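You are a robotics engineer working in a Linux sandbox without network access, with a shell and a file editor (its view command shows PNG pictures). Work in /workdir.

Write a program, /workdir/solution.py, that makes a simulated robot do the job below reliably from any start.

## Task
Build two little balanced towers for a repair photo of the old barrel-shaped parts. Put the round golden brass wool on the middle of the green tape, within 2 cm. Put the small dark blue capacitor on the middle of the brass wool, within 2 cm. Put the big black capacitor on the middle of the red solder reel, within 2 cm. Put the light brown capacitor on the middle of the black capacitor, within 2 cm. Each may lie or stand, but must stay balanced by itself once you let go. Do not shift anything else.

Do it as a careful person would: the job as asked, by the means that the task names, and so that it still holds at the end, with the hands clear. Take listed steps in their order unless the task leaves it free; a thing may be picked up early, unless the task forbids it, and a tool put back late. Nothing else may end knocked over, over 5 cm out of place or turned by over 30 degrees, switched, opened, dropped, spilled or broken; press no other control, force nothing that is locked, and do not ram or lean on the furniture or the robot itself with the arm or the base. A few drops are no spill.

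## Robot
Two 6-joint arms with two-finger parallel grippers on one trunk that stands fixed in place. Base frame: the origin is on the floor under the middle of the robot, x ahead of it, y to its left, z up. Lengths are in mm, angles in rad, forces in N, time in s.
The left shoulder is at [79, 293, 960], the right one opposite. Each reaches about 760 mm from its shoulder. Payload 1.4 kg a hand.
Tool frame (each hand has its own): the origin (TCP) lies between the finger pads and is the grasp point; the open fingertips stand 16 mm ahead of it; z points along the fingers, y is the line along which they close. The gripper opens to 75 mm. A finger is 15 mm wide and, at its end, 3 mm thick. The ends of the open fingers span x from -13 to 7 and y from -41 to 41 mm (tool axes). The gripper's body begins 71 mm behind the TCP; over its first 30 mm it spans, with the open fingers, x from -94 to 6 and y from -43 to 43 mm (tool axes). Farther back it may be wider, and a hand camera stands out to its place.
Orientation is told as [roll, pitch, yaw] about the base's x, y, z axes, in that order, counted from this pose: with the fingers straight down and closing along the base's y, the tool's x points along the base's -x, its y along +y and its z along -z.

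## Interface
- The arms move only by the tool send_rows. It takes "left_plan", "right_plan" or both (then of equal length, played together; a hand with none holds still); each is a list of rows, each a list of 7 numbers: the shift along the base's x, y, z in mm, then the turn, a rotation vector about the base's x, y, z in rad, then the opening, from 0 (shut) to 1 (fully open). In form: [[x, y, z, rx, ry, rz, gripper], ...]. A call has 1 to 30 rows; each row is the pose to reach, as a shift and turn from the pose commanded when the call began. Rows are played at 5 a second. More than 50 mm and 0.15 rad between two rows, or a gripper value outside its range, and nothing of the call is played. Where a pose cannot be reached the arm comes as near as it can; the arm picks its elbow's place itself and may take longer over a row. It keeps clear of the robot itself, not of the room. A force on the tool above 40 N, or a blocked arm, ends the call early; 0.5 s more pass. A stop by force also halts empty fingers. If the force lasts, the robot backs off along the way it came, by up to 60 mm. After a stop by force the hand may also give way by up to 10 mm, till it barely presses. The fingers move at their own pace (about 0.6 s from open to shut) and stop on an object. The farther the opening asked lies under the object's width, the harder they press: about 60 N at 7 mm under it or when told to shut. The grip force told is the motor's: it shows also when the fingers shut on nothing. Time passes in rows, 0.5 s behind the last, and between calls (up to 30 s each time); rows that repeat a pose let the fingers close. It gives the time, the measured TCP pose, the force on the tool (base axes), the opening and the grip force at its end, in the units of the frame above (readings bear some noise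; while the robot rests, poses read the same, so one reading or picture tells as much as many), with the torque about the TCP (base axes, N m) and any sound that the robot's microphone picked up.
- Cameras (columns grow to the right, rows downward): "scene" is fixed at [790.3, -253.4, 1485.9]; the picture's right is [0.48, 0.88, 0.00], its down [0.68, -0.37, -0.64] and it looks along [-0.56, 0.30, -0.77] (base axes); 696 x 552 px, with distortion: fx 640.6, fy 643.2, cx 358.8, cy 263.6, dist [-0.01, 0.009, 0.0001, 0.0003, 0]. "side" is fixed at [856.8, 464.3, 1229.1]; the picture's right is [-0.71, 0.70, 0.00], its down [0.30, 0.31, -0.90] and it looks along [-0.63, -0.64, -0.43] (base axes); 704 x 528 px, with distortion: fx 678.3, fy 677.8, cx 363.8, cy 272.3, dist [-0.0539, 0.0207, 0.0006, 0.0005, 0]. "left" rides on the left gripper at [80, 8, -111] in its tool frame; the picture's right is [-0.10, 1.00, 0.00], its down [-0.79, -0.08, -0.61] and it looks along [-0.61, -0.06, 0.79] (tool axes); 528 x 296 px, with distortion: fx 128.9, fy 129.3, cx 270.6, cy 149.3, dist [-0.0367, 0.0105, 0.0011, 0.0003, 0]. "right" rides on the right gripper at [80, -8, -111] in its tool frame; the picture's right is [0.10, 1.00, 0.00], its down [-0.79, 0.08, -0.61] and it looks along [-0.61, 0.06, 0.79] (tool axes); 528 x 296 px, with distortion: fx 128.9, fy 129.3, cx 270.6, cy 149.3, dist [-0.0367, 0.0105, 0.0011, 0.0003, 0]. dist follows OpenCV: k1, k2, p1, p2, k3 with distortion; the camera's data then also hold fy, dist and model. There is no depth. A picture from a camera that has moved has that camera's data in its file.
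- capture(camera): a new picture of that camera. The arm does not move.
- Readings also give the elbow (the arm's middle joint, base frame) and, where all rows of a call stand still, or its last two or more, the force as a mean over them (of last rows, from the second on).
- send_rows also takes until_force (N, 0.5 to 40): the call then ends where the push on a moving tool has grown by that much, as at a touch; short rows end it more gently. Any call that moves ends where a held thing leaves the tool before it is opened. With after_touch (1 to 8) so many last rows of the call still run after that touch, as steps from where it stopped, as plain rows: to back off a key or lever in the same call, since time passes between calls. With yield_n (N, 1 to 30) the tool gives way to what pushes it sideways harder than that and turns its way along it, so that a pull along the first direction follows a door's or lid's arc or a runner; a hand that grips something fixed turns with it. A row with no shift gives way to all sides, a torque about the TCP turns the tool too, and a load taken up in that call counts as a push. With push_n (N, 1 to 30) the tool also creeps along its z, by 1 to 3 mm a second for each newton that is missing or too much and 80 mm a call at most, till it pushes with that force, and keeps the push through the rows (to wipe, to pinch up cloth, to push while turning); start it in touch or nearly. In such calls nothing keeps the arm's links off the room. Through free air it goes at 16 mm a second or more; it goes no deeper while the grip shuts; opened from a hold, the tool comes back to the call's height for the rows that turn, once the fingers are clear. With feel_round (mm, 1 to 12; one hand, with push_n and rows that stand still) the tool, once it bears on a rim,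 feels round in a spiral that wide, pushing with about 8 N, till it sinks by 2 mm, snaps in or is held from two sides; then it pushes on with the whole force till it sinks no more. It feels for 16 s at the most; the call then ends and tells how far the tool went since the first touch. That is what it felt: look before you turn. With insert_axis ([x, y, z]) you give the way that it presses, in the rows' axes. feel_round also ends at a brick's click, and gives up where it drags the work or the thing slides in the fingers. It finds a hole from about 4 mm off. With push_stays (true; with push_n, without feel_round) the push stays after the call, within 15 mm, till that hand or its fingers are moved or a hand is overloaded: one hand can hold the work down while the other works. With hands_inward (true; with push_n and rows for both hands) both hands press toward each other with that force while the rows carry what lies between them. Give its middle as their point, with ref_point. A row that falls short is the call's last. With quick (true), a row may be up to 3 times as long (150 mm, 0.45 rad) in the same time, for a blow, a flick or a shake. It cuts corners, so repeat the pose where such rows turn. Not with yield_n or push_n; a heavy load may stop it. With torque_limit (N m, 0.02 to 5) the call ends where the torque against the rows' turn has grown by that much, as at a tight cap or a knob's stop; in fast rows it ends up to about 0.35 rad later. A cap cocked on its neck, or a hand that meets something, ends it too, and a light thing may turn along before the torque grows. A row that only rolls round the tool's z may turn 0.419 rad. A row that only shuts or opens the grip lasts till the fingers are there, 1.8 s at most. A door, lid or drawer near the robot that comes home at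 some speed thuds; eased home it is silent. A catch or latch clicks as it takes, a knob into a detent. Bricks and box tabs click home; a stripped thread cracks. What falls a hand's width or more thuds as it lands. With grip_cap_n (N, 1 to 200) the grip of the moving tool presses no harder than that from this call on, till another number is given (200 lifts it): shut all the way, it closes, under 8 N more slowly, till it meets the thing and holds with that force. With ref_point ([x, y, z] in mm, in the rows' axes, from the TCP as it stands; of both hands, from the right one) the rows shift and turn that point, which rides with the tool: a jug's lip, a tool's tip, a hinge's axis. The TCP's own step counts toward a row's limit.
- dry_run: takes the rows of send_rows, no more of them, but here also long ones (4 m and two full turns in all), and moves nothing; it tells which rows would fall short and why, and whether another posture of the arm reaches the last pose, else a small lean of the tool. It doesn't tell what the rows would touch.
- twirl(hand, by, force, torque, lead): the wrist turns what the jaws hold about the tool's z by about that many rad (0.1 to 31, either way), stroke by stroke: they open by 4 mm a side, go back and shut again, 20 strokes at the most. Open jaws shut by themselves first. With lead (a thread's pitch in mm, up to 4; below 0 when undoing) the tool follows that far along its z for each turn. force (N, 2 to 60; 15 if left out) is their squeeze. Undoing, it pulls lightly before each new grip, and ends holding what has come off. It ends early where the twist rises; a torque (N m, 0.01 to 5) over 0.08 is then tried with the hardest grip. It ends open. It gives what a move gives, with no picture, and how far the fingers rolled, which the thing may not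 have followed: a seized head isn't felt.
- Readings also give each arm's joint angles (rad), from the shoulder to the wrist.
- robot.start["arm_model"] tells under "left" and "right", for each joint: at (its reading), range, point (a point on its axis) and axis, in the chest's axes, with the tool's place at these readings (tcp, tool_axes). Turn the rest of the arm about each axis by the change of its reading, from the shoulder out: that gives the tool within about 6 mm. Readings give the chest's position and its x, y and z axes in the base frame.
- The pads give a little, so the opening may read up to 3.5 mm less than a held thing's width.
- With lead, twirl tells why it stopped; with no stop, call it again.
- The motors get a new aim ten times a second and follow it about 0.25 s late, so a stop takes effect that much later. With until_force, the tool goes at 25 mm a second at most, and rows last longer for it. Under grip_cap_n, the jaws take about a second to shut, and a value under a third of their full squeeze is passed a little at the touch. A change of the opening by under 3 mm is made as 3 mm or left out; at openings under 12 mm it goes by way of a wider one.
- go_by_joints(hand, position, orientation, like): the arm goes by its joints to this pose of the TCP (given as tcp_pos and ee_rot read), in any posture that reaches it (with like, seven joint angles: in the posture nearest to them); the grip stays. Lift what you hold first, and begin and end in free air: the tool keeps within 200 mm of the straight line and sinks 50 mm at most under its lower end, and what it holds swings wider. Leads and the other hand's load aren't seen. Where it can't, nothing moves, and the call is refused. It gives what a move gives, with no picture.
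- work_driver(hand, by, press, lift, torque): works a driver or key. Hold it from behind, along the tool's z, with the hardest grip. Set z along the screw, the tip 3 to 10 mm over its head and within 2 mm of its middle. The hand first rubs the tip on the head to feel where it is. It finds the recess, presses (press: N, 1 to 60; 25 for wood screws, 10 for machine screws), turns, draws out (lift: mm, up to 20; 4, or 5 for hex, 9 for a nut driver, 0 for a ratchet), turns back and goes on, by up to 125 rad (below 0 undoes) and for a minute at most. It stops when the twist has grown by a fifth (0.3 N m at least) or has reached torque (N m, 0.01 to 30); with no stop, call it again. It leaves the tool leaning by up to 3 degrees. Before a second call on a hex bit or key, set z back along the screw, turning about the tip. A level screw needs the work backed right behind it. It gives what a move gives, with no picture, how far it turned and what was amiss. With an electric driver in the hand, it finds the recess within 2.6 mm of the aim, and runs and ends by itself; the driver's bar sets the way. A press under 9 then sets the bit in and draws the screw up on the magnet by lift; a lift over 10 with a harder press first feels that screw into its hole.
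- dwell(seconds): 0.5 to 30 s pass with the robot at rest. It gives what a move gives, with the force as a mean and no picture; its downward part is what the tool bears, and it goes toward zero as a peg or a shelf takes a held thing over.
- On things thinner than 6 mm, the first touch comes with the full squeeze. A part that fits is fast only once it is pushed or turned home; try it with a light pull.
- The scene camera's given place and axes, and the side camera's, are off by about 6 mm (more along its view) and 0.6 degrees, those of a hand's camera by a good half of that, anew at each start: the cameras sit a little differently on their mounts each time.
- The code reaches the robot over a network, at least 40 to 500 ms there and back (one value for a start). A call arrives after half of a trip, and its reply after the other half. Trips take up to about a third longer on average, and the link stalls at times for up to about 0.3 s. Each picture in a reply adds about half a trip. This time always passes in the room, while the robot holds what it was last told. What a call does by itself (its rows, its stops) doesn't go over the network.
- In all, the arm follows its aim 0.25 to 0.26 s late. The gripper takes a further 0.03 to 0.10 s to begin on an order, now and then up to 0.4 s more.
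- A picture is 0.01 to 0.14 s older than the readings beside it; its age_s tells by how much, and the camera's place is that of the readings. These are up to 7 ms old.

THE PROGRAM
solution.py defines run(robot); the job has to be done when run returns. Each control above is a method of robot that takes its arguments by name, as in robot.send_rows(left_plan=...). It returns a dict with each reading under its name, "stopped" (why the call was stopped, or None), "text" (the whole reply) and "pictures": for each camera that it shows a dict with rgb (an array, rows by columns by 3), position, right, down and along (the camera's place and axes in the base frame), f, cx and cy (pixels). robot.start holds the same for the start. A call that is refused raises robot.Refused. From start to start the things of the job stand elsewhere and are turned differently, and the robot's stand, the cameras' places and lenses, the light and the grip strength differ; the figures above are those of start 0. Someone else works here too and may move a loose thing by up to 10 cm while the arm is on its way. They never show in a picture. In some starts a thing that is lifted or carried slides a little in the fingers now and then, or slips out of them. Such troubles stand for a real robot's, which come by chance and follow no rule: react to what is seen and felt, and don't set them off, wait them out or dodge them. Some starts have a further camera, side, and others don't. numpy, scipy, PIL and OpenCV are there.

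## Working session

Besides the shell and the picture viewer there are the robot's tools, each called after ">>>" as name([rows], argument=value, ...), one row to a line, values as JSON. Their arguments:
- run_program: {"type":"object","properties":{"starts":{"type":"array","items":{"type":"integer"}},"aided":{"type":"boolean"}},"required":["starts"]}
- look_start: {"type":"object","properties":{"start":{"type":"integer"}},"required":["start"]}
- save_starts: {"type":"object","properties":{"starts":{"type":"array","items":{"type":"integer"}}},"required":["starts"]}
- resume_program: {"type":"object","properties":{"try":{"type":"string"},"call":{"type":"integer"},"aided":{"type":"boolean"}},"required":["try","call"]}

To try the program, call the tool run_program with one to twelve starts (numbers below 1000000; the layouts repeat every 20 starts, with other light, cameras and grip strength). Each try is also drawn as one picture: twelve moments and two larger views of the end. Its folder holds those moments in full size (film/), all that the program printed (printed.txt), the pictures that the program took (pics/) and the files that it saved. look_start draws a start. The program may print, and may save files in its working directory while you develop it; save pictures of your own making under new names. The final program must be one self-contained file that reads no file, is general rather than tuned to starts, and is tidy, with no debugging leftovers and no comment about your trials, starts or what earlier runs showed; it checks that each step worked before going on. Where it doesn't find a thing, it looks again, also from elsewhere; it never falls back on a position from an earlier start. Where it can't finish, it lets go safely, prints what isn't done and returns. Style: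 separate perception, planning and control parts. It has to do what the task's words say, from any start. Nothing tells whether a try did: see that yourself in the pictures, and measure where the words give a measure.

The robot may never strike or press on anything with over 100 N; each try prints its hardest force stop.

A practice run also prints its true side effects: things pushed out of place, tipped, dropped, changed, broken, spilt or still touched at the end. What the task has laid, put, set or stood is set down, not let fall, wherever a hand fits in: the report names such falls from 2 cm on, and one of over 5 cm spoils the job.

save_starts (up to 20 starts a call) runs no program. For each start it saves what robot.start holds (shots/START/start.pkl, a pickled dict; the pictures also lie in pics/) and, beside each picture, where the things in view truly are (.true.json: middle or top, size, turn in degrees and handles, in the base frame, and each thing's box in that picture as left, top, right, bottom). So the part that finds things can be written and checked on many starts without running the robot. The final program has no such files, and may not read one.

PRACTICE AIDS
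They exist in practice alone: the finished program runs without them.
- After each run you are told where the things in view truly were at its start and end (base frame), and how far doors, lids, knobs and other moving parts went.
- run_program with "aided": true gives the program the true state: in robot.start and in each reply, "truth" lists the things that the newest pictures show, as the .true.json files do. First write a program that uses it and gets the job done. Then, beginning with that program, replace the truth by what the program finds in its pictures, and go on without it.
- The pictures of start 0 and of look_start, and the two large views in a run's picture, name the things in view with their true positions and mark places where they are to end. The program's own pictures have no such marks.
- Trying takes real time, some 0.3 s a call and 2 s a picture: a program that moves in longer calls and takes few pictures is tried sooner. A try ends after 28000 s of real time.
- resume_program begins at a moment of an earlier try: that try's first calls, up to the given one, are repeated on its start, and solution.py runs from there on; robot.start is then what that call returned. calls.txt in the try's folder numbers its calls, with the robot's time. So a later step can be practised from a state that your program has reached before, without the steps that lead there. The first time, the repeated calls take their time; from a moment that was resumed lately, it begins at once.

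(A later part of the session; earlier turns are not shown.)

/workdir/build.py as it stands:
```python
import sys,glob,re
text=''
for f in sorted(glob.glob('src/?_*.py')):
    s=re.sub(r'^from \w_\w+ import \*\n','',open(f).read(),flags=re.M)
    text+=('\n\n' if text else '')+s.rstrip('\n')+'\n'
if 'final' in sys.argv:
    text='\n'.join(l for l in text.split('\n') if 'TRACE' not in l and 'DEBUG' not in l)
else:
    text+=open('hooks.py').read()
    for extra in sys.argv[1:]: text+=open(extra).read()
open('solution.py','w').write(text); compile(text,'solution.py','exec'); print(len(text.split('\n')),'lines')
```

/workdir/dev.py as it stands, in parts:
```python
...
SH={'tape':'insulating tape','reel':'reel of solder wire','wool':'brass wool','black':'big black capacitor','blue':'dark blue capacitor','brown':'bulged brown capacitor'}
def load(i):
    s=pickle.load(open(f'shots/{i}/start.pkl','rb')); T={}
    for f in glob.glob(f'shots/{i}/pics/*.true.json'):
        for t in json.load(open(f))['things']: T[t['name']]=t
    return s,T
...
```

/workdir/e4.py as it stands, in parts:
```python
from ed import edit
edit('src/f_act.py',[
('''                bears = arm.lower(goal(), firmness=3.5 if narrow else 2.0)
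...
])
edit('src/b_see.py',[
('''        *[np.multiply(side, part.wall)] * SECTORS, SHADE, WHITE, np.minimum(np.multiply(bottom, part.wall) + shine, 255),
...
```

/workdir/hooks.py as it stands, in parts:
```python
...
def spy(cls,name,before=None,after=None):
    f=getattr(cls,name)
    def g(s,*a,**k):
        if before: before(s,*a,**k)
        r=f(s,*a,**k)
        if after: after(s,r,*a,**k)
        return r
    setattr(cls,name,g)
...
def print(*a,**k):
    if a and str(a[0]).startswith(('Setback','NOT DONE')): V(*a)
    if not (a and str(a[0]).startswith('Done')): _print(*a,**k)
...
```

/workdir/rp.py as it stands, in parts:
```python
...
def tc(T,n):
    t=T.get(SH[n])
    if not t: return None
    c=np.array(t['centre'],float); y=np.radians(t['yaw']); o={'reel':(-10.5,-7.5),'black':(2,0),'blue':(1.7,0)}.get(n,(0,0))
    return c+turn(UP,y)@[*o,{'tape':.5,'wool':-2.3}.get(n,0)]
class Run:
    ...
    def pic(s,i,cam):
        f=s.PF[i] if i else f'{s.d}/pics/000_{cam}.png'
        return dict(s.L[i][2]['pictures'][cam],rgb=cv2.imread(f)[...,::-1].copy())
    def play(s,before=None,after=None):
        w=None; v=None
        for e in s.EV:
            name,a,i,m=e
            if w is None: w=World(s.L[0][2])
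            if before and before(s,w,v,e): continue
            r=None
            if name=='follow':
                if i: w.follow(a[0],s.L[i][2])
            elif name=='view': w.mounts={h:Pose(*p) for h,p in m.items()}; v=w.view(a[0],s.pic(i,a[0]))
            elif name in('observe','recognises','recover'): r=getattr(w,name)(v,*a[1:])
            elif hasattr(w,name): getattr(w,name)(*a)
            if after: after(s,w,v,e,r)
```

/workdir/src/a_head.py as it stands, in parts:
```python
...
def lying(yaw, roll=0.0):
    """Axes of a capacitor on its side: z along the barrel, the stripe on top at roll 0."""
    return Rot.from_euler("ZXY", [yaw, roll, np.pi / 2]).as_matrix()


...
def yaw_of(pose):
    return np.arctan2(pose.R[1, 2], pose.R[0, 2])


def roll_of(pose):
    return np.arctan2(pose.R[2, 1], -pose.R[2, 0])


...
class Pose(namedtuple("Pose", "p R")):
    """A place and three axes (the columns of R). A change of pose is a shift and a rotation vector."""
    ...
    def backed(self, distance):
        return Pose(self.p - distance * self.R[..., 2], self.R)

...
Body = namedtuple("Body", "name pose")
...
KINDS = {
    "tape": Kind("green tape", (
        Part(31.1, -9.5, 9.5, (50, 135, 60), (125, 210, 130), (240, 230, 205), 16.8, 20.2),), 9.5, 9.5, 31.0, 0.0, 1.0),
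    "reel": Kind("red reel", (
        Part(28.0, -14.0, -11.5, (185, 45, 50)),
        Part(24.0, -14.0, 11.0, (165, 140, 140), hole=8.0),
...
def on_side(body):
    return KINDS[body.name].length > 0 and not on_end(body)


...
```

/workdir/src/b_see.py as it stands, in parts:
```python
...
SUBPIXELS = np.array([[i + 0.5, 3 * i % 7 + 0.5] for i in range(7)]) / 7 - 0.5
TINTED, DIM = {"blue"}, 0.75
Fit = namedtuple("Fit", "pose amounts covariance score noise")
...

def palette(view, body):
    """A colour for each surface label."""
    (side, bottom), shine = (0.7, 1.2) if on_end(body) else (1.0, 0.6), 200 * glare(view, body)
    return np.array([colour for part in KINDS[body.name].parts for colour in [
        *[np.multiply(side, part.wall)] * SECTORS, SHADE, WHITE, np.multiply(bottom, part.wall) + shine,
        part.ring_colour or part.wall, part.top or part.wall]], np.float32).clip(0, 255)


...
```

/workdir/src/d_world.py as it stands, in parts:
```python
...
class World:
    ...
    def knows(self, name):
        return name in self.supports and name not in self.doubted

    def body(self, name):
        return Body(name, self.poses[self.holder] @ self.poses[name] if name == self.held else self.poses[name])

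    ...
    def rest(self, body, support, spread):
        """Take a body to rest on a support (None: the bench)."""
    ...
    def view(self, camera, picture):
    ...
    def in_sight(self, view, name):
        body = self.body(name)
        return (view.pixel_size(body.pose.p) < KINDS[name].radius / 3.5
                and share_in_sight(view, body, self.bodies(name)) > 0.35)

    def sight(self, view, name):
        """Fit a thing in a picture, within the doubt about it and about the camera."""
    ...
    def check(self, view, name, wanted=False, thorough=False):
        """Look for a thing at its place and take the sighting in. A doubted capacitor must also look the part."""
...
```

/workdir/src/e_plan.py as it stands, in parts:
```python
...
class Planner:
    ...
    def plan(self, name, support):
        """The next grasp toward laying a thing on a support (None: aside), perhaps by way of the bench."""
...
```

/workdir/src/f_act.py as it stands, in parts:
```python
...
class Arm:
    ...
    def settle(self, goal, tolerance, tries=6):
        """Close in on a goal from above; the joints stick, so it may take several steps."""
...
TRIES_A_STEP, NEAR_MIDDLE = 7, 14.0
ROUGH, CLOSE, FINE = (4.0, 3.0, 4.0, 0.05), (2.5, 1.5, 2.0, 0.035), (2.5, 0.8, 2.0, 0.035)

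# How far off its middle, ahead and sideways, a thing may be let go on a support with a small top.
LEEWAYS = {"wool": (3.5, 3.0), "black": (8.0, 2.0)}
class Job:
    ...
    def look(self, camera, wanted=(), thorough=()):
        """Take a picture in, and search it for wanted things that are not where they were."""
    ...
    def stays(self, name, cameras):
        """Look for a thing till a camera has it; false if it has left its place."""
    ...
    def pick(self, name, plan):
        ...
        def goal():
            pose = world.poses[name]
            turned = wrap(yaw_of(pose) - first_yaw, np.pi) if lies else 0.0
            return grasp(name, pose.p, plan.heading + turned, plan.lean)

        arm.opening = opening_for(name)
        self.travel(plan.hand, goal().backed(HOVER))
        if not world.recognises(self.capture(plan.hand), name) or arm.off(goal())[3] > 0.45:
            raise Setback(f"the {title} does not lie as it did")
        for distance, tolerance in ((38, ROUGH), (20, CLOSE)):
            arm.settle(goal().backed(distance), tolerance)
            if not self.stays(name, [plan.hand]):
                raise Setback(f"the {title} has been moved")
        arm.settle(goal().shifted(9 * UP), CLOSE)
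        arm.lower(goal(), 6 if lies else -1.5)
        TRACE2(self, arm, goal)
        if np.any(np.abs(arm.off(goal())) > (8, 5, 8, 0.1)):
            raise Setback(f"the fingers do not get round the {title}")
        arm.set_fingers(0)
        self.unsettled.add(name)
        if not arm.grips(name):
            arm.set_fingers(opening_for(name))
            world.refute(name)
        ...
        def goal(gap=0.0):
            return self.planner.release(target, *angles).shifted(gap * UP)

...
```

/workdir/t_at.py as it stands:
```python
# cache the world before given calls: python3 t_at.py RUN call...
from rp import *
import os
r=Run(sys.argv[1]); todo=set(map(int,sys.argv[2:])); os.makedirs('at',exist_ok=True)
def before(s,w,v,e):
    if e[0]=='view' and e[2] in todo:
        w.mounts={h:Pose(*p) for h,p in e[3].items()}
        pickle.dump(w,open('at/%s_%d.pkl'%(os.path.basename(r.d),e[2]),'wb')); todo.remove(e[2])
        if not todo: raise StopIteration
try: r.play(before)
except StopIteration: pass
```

View /workdir/v/m.png

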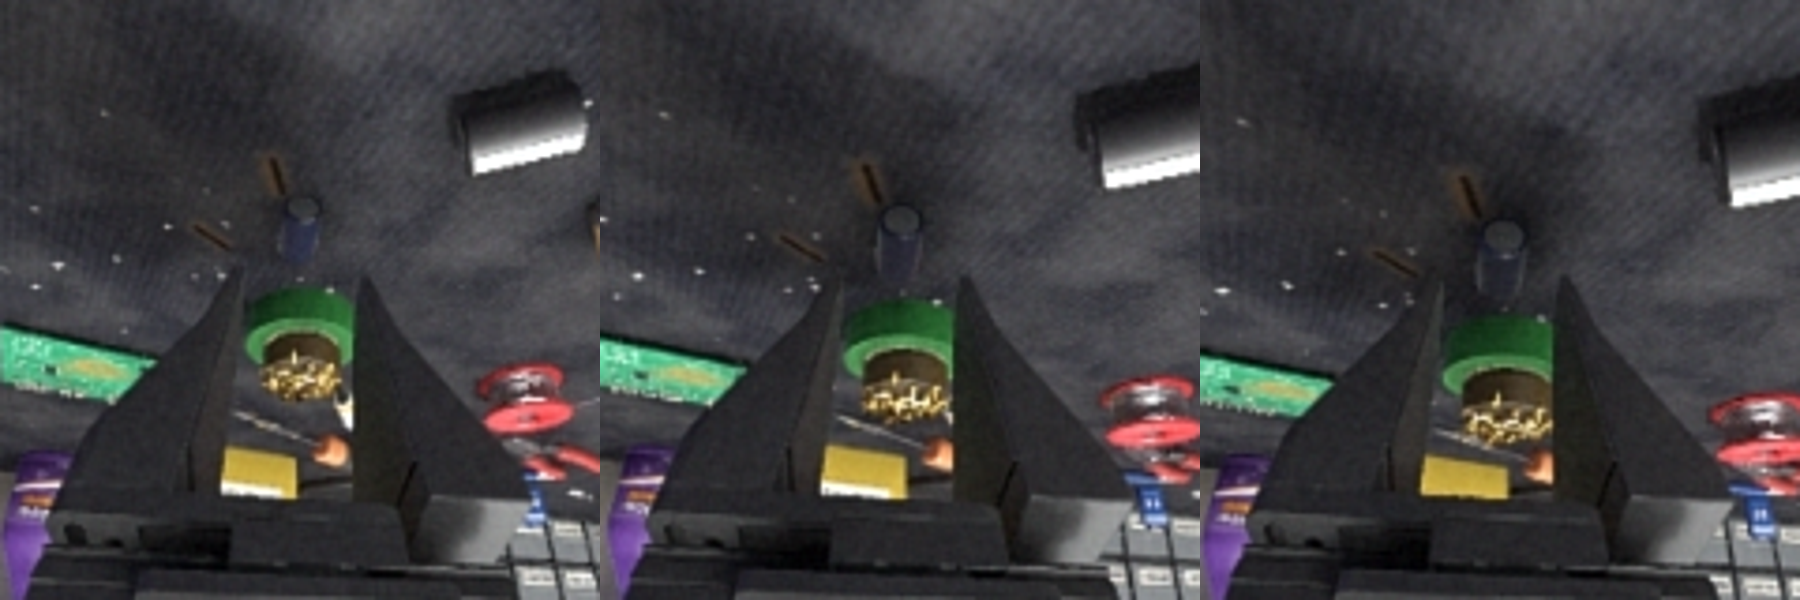

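```bash
cd /workdir && grep -n "def picfiles" -A12 dev.py; ls runs/033_start215/pics | head -60 | tr '\n' ' '; python3 -c "
import pickle,sys
sys.path.insert(0,'src')
from d_world import *
L,EV=pickle.load(open('runs/033_start215/log.pkl','rb'))
print([(i,kw['camera']) for i,(k,kw,r) in enumerate(L) if k=='capture'][:14])
print([(e[0],e[2]) for e in EV[:40]])
"; cat hooks.py | head -70
```

```text
26:def picfiles(run):
27-    import os
28-    fs=sorted([f for f in glob.glob(f'{run}/pics/*.png') if not os.path.basename(f).startswith('000')],key=lambda f:int(os.path.basename(f).split('_')[0]))
29-    cs=[i for i,e in enumerate(pickle.load(open(f'{run}/log.pkl','rb'))[0]) if e[0]=='capture']
30-    assert len(fs)==len(cs),(len(fs),len(cs))
31-    return dict(zip(cs,fs))
091_scene.json 091_scene.png 093_scene.json 093_scene.png 094_side.json 094_side.png 095_left.json 095_left.png 096_right.json 096_right.png 097_left.json 097_left.png 100_right.json 100_right.png 108_scene.json 108_scene.png 111_right.json 111_right.png 113_scene.json 113_scene.png 116_right.json 116_right.png 118_right.json 118_right.png 120_right.json 120_right.png 125_scene.json 125_scene.png 127_right.json 127_right.png 129_right.json 129_right.png 131_right.json 131_right.png 136_scene.json 136_scene.png 138_right.json 138_right.png 140_right.json 140_right.png 142_right.json 142_right.png 147_scene.json 147_scene.png 149_left.json 149_left.png 151_left.json 151_left.png 153_left.json 153_left.png 158_scene.json 158_scene.png 160_right.json 160_right.png 162_right.json 162_right.png 164_right.json 164_right.png 175_right.json 175_right.png [(1, 'left'), (3, 'right'), (10, 'scene'), (12, 'right'), (14, 'scene'), (16, 'right'), (18, 'right'), (20, 'right'), (24, 'scene'), (26, 'right'), (28, 'right'), (30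, 'right'), (34, 'scene'), (36, 'right')]
[('follow', 0), ('follow', 0), ('view', 0), ('recover', 0), ('recover', 0), ('view', 1), ('follow', 2), ('view', 3), ('follow', 4), ('follow', 5), ('follow', 6), ('follow', 7), ('follow', 8), ('follow', 9), ('view', 10), ('observe', 10), ('recover', 10), ('follow', 11), ('view', 12), ('recognises', 12), ('follow', 13), ('view', 14), ('observe', 14), ('recover', 14), ('follow', 15), ('view', 16), ('recognises', 16), ('follow', 17), ('view', 18), ('observe', 18), ('follow', 19), ('view', 20), ('observe', 20), ('recover', 20), ('follow', 21), ('follow', 22), ('follow', 23), ('view', 24), ('observe', 24), ('follow', 25)]

# ---- development hooks ----
import pickle, time, traceback
np.set_printoptions(precision=1, suppress=True, linewidth=220)
SH={'tape':'insulating tape','reel':'reel of solder wire','wool':'brass wool','black':'big black capacitor','blue':'dark blue capacitor','brown':'bulged brown capacitor'}
LOG=[]; TRUTH={}; VERB=[]
def V(*a): VERB.append(' '.join(str(x) for x in a))
def P(*a): V(*a); print(*a)
def tc(n):
    t=TRUTH.get(SH[n])
    if not t: return None
    c=np.array(t['centre'],float); y=np.radians(t['yaw']); o={'reel':(-10.5,-7.5),'black':(2,0),'blue':(1.7,0)}.get(n,(0,0))
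    return c+turn(UP,y)@[*o,{'tape':.5,'wool':-2.3}.get(n,0)]
class Spy:
    def __init__(s,r):
        s.r=r; s.start=r.start; s.Refused=r.Refused; s.n=0; s.note('start',{},r.start)
    def note(s,k,kw,r):
        for t in r.get('truth') or []: TRUTH[t['name']]=t
        q={a:b for a,b in r.items() if a!='text'}
        if q.get('pictures'): q['pictures']={c:{a:b for a,b in p.items() if a!='rgb'} for c,p in q['pictures'].items()}
        LOG.append((k,kw,q)); return r
    def capture(s,**kw):
        s.n+=1; V('#%d capture'%s.n,kw['camera']); return s.note('capture',kw,s.r.capture(**kw))
    def send_rows(s,**kw):
        s.n+=1; r=s.note('send_rows',kw,s.r.send_rows(**kw)); h='left' if 'left_plan' in kw else 'right'; rows=kw[h+'_plan']
        V('#%d'%s.n,h[0],len(rows),np.array(rows[-1][:3]),np.degrees(rows[-1][3:6]),'->',np.array(r[h+'_tcp_pos']),'F',r[h+'_wrist_force'],'w',r[h+'_gripper_width'],(r['stopped'] or '')[:60]); return r
def TRACE(w,view,name,res,surprise):
    if __import__('sys')._getframe(2).f_code.co_name=='oddness': return
    V('      %-5s sc %.2f sur %4.1f nz %4.1f'%(name,res.score,surprise,res.noise),res.amounts[:3],np.degrees(res.amounts[3:]),'sd',np.sqrt(np.diag(res.covariance))[:3])
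def spy(cls,name,before=None,after=None):
    f=getattr(cls,name)
    def g(s,*a,**k):
        if before: before(s,*a,**k)
        r=f(s,*a,**k)
        if after: after(s,r,*a,**k)
        return r
    setattr(cls,name,g)
def rel(w,n,s):
    if tc(n) is None or not s or tc(s) is None: return ''
    h=tool_angles(w.poses[w.holder].R)[0]; R=turn(UP,h); up=KINDS[n].below+KINDS[s].above
    return 'est %s true %s tilt %s'%((w.body(n).pose.p-w.poses[s].p)@R-up*UP,(tc(n)-tc(s))@R-up*UP,TRUTH[SH[n]]['tilt'])
CUR={}; EV=[]; DEPTH=[0]
def record(name):
    f=getattr(World,name)
    def g(w,*a,**k):
        if not DEPTH[0]:
            b=[(x.camera if isinstance(x,View) else None if isinstance(x,dict) else list(x) if isinstance(x,set) else x) for x in a]
            EV.append((name,b,len(LOG)-1,{h:tuple(m) for h,m in w.mounts.items()} if name=='view' else None))
        DEPTH[0]+=1
        try: return f(w,*a,**k)
        finally: DEPTH[0]-=1
    setattr(World,name,g)
for _n in 'follow take let_go view observe recognises recover refute loosen'.split(): record(_n)
def TRACE3(job,arm): job.capture(arm.hand)
def TRACE2(job,arm,goal): V('   grasp off',arm.off(goal())[:3],'borne %.1f'%arm.borne())
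spy(Planner,'plan',after=lambda s,r,n,sup:V('PLAN',n,sup,r and (r.hand,'cost %.1f lean %.0f head %.0f'%(r.cost,np.degrees(r.lean),np.degrees(wrap(r.heading))),r.target.support or r.target.place),'call',len(LOG)))
spy(Job,'put',before=lambda s,t:CUR.update(n=s.world.held,s=t.support),after=lambda s,r,t:(V('   laid',CUR['n'],rel(s.world,CUR['n'],CUR['s']),'roll %.0f'%np.degrees(roll_of(s.world.poses[CUR['n']])),'known',s.world.knows(CUR['n'])),CUR.clear()))
def looked(s,r,cam,*a):
    w=s.world; V('   seen',sorted(r),*(['err',w.poses[cam].minus(w.readings[cam])*[1,1,1,57,57,57]] if cam in HANDS else []),*(['held',w.poses[w.held].p] if w.held else []),rel(w,CUR['n'],CUR['s']) if CUR and w.held else '')
spy(Job,'look',after=lambda s,r,*a,**k:looked(s,r,*a))
spy(World,'let_go',before=lambda w,sup:(V if sup else P)('   let go',w.held,rel(w,w.held,sup),'held',w.poses[w.held].p,'call',len(LOG)))
spy(World,'recover',after=lambda w,r,v,n:(V if len(LOG)==1 and r else P)('   recover',n,v.camera,r,*([w.poses[n].p,w.supports[n],'roll %.0f'%np.degrees(roll_of(w.poses[n])),'true',tc(n)] if r else [])))
def _sh(s,r,change,**k):
    d=s.world.readings[s.hand].minus(s._b); V('      asked',change[:3],'miss',(d-change)[:3]@turn(UP,tool_angles(s.pose.R)[0]),'deg',np.degrees(d-change)[3:],'borne %.1f'%s.borne())
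spy(Arm,'shift',before=lambda s,*a,**k:setattr(s,'_b',s.world.readings[s.hand]),after=_sh)
spy(Job,'survey',after=lambda s,r:V('SURVEY',{n:(str(s.world.poses[n].p-tc(n)) if tc(n) is not None else '') for n in KINDS if s.world.knows(n)},'bench %.1f'%s.world.level(None)))
_quality=quality
def quality(*a):
    n=len(DEBUG); r=_quality(*a); V('      quality',a[1].name,a[3],'%.2f'%r,np.round(DEBUG[-1],2).tolist() if len(DEBUG)>n else ''); return r
_search=search
```

```bash
cd /workdir && python3 - <<'E'
s=open('dev.py').read()
s=s.replace("    assert len(fs)==len(cs),(len(fs),len(cs))\n    return dict(zip(cs,fs))","    out=dict(zip(cs,fs[len(fs)-len(cs):]))\n    if len(fs)>len(cs): out[0]=[f for f in fs[:len(fs)-len(cs)] if 'scene' in f][-1]\n    return out")
open('dev.py','w').write(s)
s=open('rp.py').read()
s=s.replace("f=s.PF[i] if i else f'{s.d}/pics/000_{cam}.png'","f=s.PF[i] if i in s.PF else f'{s.d}/pics/000_{cam}.png'")
s=s.replace("            elif name in('observe'","            elif name=='recover' and i==0 and 0 in s.PF and not w.supports and not [seed(w,s.T[0],n) for n in('tape','reel','wool','black')]: pass\n            elif name in('observe'")
s+='''
def seed(w,T,n):
    w.sought.add(n); w.rest(Body(n,Pose(tc(T,n),lying(np.radians(T[SH[n]]['yaw'])) if KINDS[n].length else np.eye(3))),{'wool':'tape','black':'reel'}.get(n),5.)
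'''
open('rp.py','w').write(s)
E
export OMP_NUM_THREADS=1 OPENBLAS_NUM_THREADS=1; time python3 t_at.py runs/033_start215 16 18 20 26 28 30 36 38 40; ls at
```

```text
031_start57_406.pkl
031_start57_408.pkl
031_start57_412.pkl
031_start57_417.pkl
031_start57_440.pkl
031_start57_459.pkl
033_start215_16.pkl
033_start215_18.pkl
033_start215_20.pkl
033_start215_26.pkl
033_start215_28.pkl
033_start215_30.pkl
033_start215_36.pkl
033_start215_38.pkl
033_start215_40.pkl
real	2m18.179s
user	2m17.209s
sys	0m0.135s
```

```bash
cd /workdir && cat > t_plain.py <<'E'
from rp import *
import os,b_see,c_find
exec(os.environ.get('PATCH',''))
last=[]
_l=b_see.likeness
def lk(c,g,*a):
    if np.ndim(c)==0: last[:]=[c,g]
    return _l(c,g,*a)
b_see.likeness=lk
def TR(w,view,name,res,sur):
    if name==N and sys._getframe(2).f_code.co_name!='oddness': print('     roll %4.0f yaw %4.0f sc %.2f sur %.1f nz %.1f'%(np.degrees(roll_of(res.pose)),np.degrees(yaw_of(res.pose)),res.score,sur,res.noise),res.amounts[:3],'corr %.2f gain %.2f'%tuple(last))
d_world.TRACE=TR
for a in sys.argv[1:]:
    d,i,N=a.split(':'); i=int(i); r=Run('runs/'+d); w=pickle.load(open(f'at/{d}_{i}.pkl','rb')); cam=r.L[i][1]['camera']; v=w.view(cam,r.pic(i,cam)); T=r.T[i]
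    print(a,w.knows(N)); 
    for n in w.supports:
        if n!=N and w.in_sight(v,n): w.check(v,n)
    if N in w.supports: w.sight(v,N)
E
export OMP_NUM_THREADS=1 OPENBLAS_NUM_THREADS=1; python3 t_plain.py 033_start215:{18,20,28,30,38,40}:blue;  PATCH="b_see.DIM=0.95" python3 t_plain.py 033_start215:{18,20,28,30,38,40}:blue
```

```text
033_start215:18:blue True
     roll -135 yaw -158 sc 0.38 sur 0.2 nz 5.3 [-0.   0.3 -1.2] corr 0.51 gain 0.26
033_start215:20:blue True
     roll -135 yaw -158 sc 0.28 sur 0.8 nz 6.1 [-0.5  0.3  1.4] corr 0.43 gain 0.23
033_start215:28:blue True
     roll   90 yaw -159 sc 0.51 sur 1.4 nz 6.2 [ 0.7  0.6 -1.3] corr 0.51 gain 0.38
033_start215:30:blue True
     roll   90 yaw -158 sc 0.13 sur 2.6 nz 6.7 [-0.8 -0.6 -3.4] corr 0.25 gain 0.18
033_start215:38:blue True
     roll   90 yaw -158 sc 0.57 sur 2.1 nz 5.6 [0.8 0.8 0. ] corr 0.59 gain 0.34
033_start215:40:blue True
     roll   90 yaw -158 sc 0.33 sur 2.0 nz 6.1 [-0.9 -0.1 -1.3] corr 0.48 gain 0.24
033_start215:18:blue True
     roll -135 yaw -158 sc 0.56 sur 0.2 nz 5.3 [-0.   0.3 -1.2] corr 0.74 gain 0.27
033_start215:20:blue True
     roll -135 yaw -158 sc 0.32 sur 0.8 nz 6.1 [-0.5  0.3  1.4] corr 0.61 gain 0.18
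033_start215:28:blue True
     roll   90 yaw -159 sc 0.81 sur 1.4 nz 6.2 [ 0.7  0.6 -1.3] corr 0.81 gain 0.39
033_start215:30:blue True
     roll   90 yaw -158 sc 0.10 sur 2.6 nz 6.7 [-0.8 -0.6 -3.4] corr 0.30 gain 0.12
033_start215:38:blue True
     roll   90 yaw -158 sc 0.76 sur 2.1 nz 5.6 [0.8 0.8 0. ] corr 0.81 gain 0.33
033_start215:40:blue True
     roll   90 yaw -158 sc 0.31 sur 2.0 nz 6.1 [-0.9 -0.1 -1.3] corr 0.63 gain 0.17
```

```bash
cd /workdir && python3 - <<'E'
def sub(f,a,b):
    s=open(f).read(); assert s.count(a)==1,(f,a,s.count(a)); open(f,'w').write(s.replace(a,b))
sub('src/b_see.py','TINTED, DIM = {"blue"}, 0.75','TINTED, DIM = {"blue"}, 0.85')
sub('src/b_see.py','''def palette(view, body):''','''def fades_in_shadow(body):
    """A tinted barrel that lies with its stripe turned away is lost against the mat in the shadow of a hand."""
    return body.name in TINTED and on_side(body) and np.cos(roll_of(body.pose)) < 0.4


def palette(view, body):''')
sub('src/f_act.py','''            arm.settle(goal().backed(distance), tolerance)
            if not self.stays(name, [plan.hand]):
''','''            arm.settle(goal().backed(distance), tolerance)
            if tolerance is CLOSE and fades_in_shadow(world.body(name)):
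                self.look(plan.hand)
            elif not self.stays(name, [plan.hand]):
''')
sub('src/f_act.py','''(2.5, 0.8, 2.0, 0.035)

# How far''','''(2.5, 0.8, 2.0, 0.035)
# How far''')
E
cat >> x_resume.py <<'E'
spy(Job,'begin',before=lambda s:(s.world.sought.add('blue')))
E
python3 build.py x_resume.py; cat t_false.py t_fall.py | head -60
```

```text
1782 lines
import sys,copy
from rp import *
import c_find
OUT=[]
def probe(R,w,v,i,tag):
    T=R.T[i]
    for n,sup in STEPS:
        if not w.knows(sup) or n==w.held or sup==w.held or tc(T,n) is None: continue
        if sup in('wool','black') and not w.supports[sup]: continue
        d=tc(T,n)-tc(T,sup); true=np.hypot(*d[:2])<15 and d[2]>10
        if true and not w.knows(n): continue
        for trial in range(1 if true or not KINDS[n].length else 2):
            u=copy.copy(w); u.poses=dict(w.poses); u.covariance=w.covariance.copy(); u.supports=dict(w.supports); u.doubted=set(w.doubted)
            p=u.poses[sup]
            if true: b=u.body(n)
            else: b=Body(n,Pose(p.p,lying(yaw_of(p)+trial*np.pi if sup=='black' else np.random.rand()*6) if KINDS[n].length else np.eye(3)))
            if not true and any(s==n for s in u.supports.values()): continue
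            u.rest(b,sup,3.0); u.doubted.add(n); v.pose=u.camera(v.camera)
            if share_in_sight(v,u.body(n),u.bodies(n))<.35 or v.pixel_size(u.body(n).pose.p)>KINDS[n].radius/3.5: continue
            s=u.second_thoughts(v,n,u.sight(v,n))
            if s:
                sur=u.surprise(s.rows,s.fit.amounts,s.noise); u.accept(v,s); c_find.DEBUG.clear()
                q=quality(v,u.body(n),u.bodies(n)); dbg=c_find.DEBUG[-1] if c_find.DEBUG else (0,)*6
                OUT.append((R.d,i,tag,n,true,s.fit.score,sur,q,*dbg))
            else: OUT.append((R.d,i,tag,n,true,0,0,0,*(0,)*6))
    v.pose=w.camera(v.camera)
for d in sys.argv[2:]:
    R=Run(d); st={'lg':False}
    def after(R,w,v,e,r):
        if e[0]=='let_go': st['lg']=True
        if e[0]=='observe' and not w.held:
            if v.camera in('scene','side'): probe(R,w,v,e[2],v.camera)
            elif st['lg']: probe(R,w,v,e[2],'hand')
            st['lg']=False
    R.play(after=after)
pickle.dump(OUT,open(sys.argv[1],'wb'))
from rp import *
import c_find,time,copy
from dev import truebody
np.set_printoptions(precision=2)
R=Run(sys.argv[1])
_s=d_world.search
def srch(*a):
    t=time.time(); c_find.DEBUG.clear(); r=_s(*a); print('   ',a[1],'%.1fs'%(time.time()-t),[(round(float(f.quality),2),str(f.body.pose.p.round()),f.support,'END'*int(on_end(f.body))) for f in r[:3]]); 
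    if '-v' in sys.argv: print(np.array(c_find.DEBUG))
    return r
w=World(R.L[0][2]); v=w.view('scene',R.pic(0,'scene'))
for n in KINDS: w.recover(v,n)
d_world.search=srch
jobs=[(int(a.split(':')[0]),a.split(':')[1]) for a in sys.argv[2:] if ':' in a]
mounts=[e[3] for e in R.EV if e[0]=='view'][-1]; w.mounts={h:Pose(*p) for h,p in mounts.items()}
for i,(k,kw,r) in enumerate(R.L):
    if k=='send_rows': w.follow('left' if 'left_plan' in kw else 'right',r)
    if k!='capture': continue
    cam=kw['camera']
    if cam=='scene' and not w.backdrop: v=w.view(cam,R.pic(i,cam)); w.observe(v); w.backdrop=Backdrop(v,w.bodies())
    elif cam=='scene': w.backdrop.compare(w.view(cam,R.pic(i,cam)))
    for j,n in jobs:
        if j!=i: continue
        u=copy.copy(w); u.poses=dict(w.poses); u.covariance=w.covariance.copy(); u.supports={}; u.doubted=set(); T=R.T[i]
```

>>> resume_program(try="026_start215", call=71, aided=true)

```text
start 215: the program ran to its end; ended at 374 s after 122 calls; force stops 0; side effects: none; picture: runs/034_start215/film.png
truly, at the start (base frame, mm): brass wool middle [513.0, -159.0, 794.0], turned 93.0 degrees; insulating tape middle [558.0, -70.0, 789.0], turned 123.0 degrees; dark blue capacitor middle [390.0, 115.0, 788.0], turned 67.0 degrees; big black capacitor middle [406.0, -68.0, 791.0], turned -43.0 degrees; reel of solder wire middle [550.0, 117.0, 794.0], turned 95.0 degrees; bulged brown capacitor middle [421.0, 8.0, 789.0], turned -118.0 degrees; green penlight cell middle [640.0, 80.0, 787.0], turned -66.0 degrees; white penlight cell middle [648.0, 18.0, 787.0], turned -138.0 degrees; pliers middle [647.0, 261.0, 788.0], turned -106.0 degrees; test socket switch middle [370.0, -750.0, 690.0], turned to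 12.0 degrees (shut -12.0, open 12.0); spare cord plug middle [525.0, -754.0, 787.0], turned -90.0 degrees; brass spring middle [407.0, -852.0, 805.0], turned 118.0 degrees
truly, at the end (base frame, mm): brass wool middle [559.0, -70.0, 813.0], turned 92.0 degrees; insulating tape middle [558.0, -70.0, 789.0], turned 123.0 degrees; dark blue capacitor middle [560.0, -70.0, 836.0], turned -159.0 degrees; big black capacitor middle [559.0, 109.0, 819.0], turned -20.0 degrees; reel of solder wire middle [550.0, 117.0, 794.0], turned 95.0 degrees; bulged brown capacitor middle [557.0, 111.0, 839.0], turned -20.0 degrees; dusting brush middle [637.0, 490.0, 788.0], turned -89.0 degrees
truly, parts that move: test socket switch turns from -12 (shut) to 12 (open) degrees: 12 at the start, 12 to 12 on the way, 12 at the end; soldering station switch turns from -12 (shut) to 12 (open) degrees: -12 at the start, -12 to -12 on the way, -12 at the end; flux remover spray trigger turns from 0 (shut) to 20 (open) degrees: -0 at the start, -0 to -0 on the way, -0 at the end; desk fan speed dial turns from 0 (shut) to 120 (open) degrees: 0 at the start, 0 to 0 on the way, 0 at the end; desk fan vanes turns from 0 (shut) to 180 (open) degrees: 0 at the start, 0 to 0 on the way, 0 at the end
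   recover black scene True [409.2 -68.4 790.3] None roll 0 true [407.5 -69.4 791. ]
PLAN blue wool ('right', 'cost 0.3 lean 25 head 21', 'wool') call 11
   laid blue est [ 1.7 -0.8  0.1] true [-0.8 -0.4  0.3] tilt 135 roll -135 known True {'blue': ([558.0, -71.0, 836.0], 135), 'brown': ([421.0, 8.0, 789.0], 0)}
PLAN black reel ('left', 'cost 0.8 lean 25 head -43', 'reel') call 49
   laid black est [-0.2  1.7  0.1] true [1.  1.6 0. ] tilt 0 roll 0 known True {'blue': ([558.0, -71.0, 836.0], 135), 'brown': ([421.0, 8.0, 789.0], 0)}
PLAN brown black ('left', 'cost 0.5 lean 25 head -119', 'black') call 84
   laid brown est [-1.9  2.1  0.1] true [-4.6  1.2 -0. ] tilt 0 roll 0 known True {'blue': ([558.0, -71.0, 836.0], 135), 'brown': ([557.0, 111.0, 839.0], 0)}
```

```bash
cd /workdir && cat t_slide.py; ls runs | cut -d_ -f1 | uniq -c | tr '\n' ' '; ls runs/*/log.pkl | wc -l
```

```text
import sys,glob,pickle; sys.path.insert(0,'src')
from a_head import *
from dev import SH
np.set_printoptions(precision=1,suppress=True,linewidth=200)
for d in sorted(glob.glob(sys.argv[1])):
    L,EV=pickle.load(open(d+'/log.pkl','rb')); cur=None; out=[]
    for e in EV:
        if e[0]=='take': cur=(e[1][0],e[1][1],e[2])
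        if e[0]=='let_go':
            h,n,i0=cur; pts=[]
            for i in range(i0,e[2]):
                k,kw,r=L[i]
                if k=='send_rows':
                    t=[t for t in r.get('truth') or [] if t['name']==SH[n]]
                    if t:
                        R=Rot.from_euler('xyz',r[h+'_ee_rot']).as_matrix()@FINGERS_DOWN
                        pts.append(np.r_[i,(np.array(t[0]['centre'])-r[h+'_tcp_pos'])@R,t[0]['tilt'],r[h+'_gripper_width']])
            p=np.array(pts)
            if len(p)<2: continue
            j=np.abs(np.diff(p[:,1:4],axis=0)); k=np.linalg.norm(j,axis=1).argmax()
            out.append('%s %.0f@%d t%.0f'%(n,np.linalg.norm(j[k]),p[k+1,0],np.ptp(p[:,4])))
    print(d[5:],' | '.join(out))
      1 002       1 003       2 004       1 007       1 008       1 009       1 010       3 011       8 012       4 013       7 014       4 015       4 016       3 017       3 018       1 019       6 020       3 021       1 022       1 023       1 024       4 025      12 026       1 027       1 028       1 029      12 030       6 031       3 032       1 033       1 034 77
```

```bash
cd /workdir && for g in 011 012 013 014 030 031; do python3 t_slide.py "runs/${g}_*" 2>&1 | tail -12; done
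```

```text
011_start1 wool 3@26 t1 | blue 3@66 t1 | black 4@104 t6 | brown 5@142 t4
011_start2 black 5@147 t2 | brown 2@186 t2
011_start3 wool 2@29 t2 | blue 9@65 t2 | black 8@106 t2 | brown 11@147 t4
012_start0 wool 2@17 t2 | blue 3@57 t2 | black 3@116 t2 | brown 3@150 t5
012_start2 wool 3@24 t1 | blue 8@68 t3 | black 6@105 t2 | brown 2@142 t4 | black 5@260 t3 | brown 3@297 t3
012_start4 wool 1@29 t2 | blue 3@54 t2 | black 3@86 t3 | brown 3@120 t0
012_start5 wool 2@17 t2 | blue 5@51 t2 | black 5@80 t2 | brown 2@114 t2
012_start6 wool 3@18 t3 | blue 5@58 t6 | black 3@93 t2 | brown 5@132 t1
012_start7 wool 5@20 t2 | blue 11@64 t6 | black 5@105 t3 | brown 4@151 t3
012_start8 wool 5@22 t2 | blue 4@64 t2 | blue 14@106 t3 | black 8@143 t3 | brown 7@180 t2
012_start9 wool 5@21 t1 | blue 6@67 t2 | black 2@107 t1 | brown 5@143 t2
013_start10 wool 1@27 t1 | blue 2@60 t2 | black 2@80 t4 | brown 3@118 t2
013_start11 wool 2@22 t2 | blue 2@55 t2 | black 2@82 t2 | brown 1@118 t2
013_start12 wool 2@17 t2 | blue 5@49 t2 | black 6@80 t2 | brown 7@111 t2
013_start13 wool 4@19 t2 | blue 6@49 t2 | black 3@81 t2 | brown 7@113 t4
014_start14 wool 4@22 t2 | blue 7@54 t2 | black 2@81 t1 | brown 3@113 t1
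014_start15 wool 4@20 t1 | blue 12@52 t1 | black 4@86 t2 | brown 2@120 t2
014_start16 wool 2@26 t1 | blue 3@60 t2 | black 3@95 t2 | brown 3@125 t2
014_start17 wool 2@26 t2 | blue 4@53 t2 | black 8@85 t4 | brown 2@115 t3
014_start18 wool 1@19 t1 | blue 7@52 t3 | black 4@85 t2 | brown 2@114 t1
014_start19 wool 2@26 t1 | blue 2@61 t2 | black 6@86 t5 | brown 3@119 t2
014_start2 wool 3@34 t2 | blue 10@68 t2 | black 4@101 t2 | brown 2@141 t1
030_start40 wool 2@19 t1 | blue 5@53 t3
030_start41 wool 5@24 t2 | blue 5@61 t1
030_start42 wool 3@24 t2 | blue 10@52 t1
030_start43 wool 3@20 t2 | blue 8@56 t2
030_start44 wool 2@22 t3 | blue 2@62 t2
030_start45 wool 1@29 t1 | blue 4@58 t1
030_start46 wool 1@29 t2 | blue 4@68 t5
030_start47 wool 5@19 t2 | blue 9@56 t8
030_start48 wool 6@19 t0 | blue 3@53 t2
030_start49 wool 5@19 t1 | blue 4@58 t1
030_start50 wool 2@19 t1 | blue 2@57 t3
030_start55 wool 4@19 t2 | blue 13@58 t3
031_start51 wool 2@20 t2 | blue 4@55 t10
031_start52 wool 1@19 t1 | blue 5@51 t9
031_start53 wool 5@19 t2 | blue 8@55 t13
031_start54 wool 3@21 t1 | blue 6@55 t7
031_start56 wool 3@28 t1 | blue 4@56 t16
031_start57 wool 2@28 t2 | blue 3@174 t9
```

```bash
cd /workdir && python3 build.py final && awk 'length>120{print FILENAME": "FNR}' solution.py; grep -n -i -E "trace|debug|truth|open\(|pickle|start ?[0-9]" solution.py; python3 -m pyflakes solution.py 2>&1 | head; python3 - <<'E'
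import ast,re,collections
src=open('/workdir/solution.py').read(); t=ast.parse(src)
names=set()
for n in ast.walk(t):
    if isinstance(n,(ast.FunctionDef,ast.ClassDef)): names.add(n.name)
    if isinstance(n,ast.Name) and isinstance(n.ctx,ast.Store): names.add(n.id)
    if isinstance(n,ast.Attribute) and isinstance(n.ctx,ast.Store): names.add(n.attr)
    if isinstance(n,ast.alias): names.add((n.asname or n.name))
c=collections.Counter(re.findall(r'\w+',src))
print([n for n in names if c[n]<2])
print(re.findall(r'\n\n\n\n',src).__len__())
E
cp solution.py old/solution_035.py; rm -rf old/src_ctx8; cp -r src old/src_ctx8
```

```text
1668 lines
509:        whiten = np.linalg.cholesky(np.linalg.inv(noise + (0.1 * np.trace(noise) + 4) * np.eye(3)))
python3.13: No module named pyflakes
['__matmul__']
0
```

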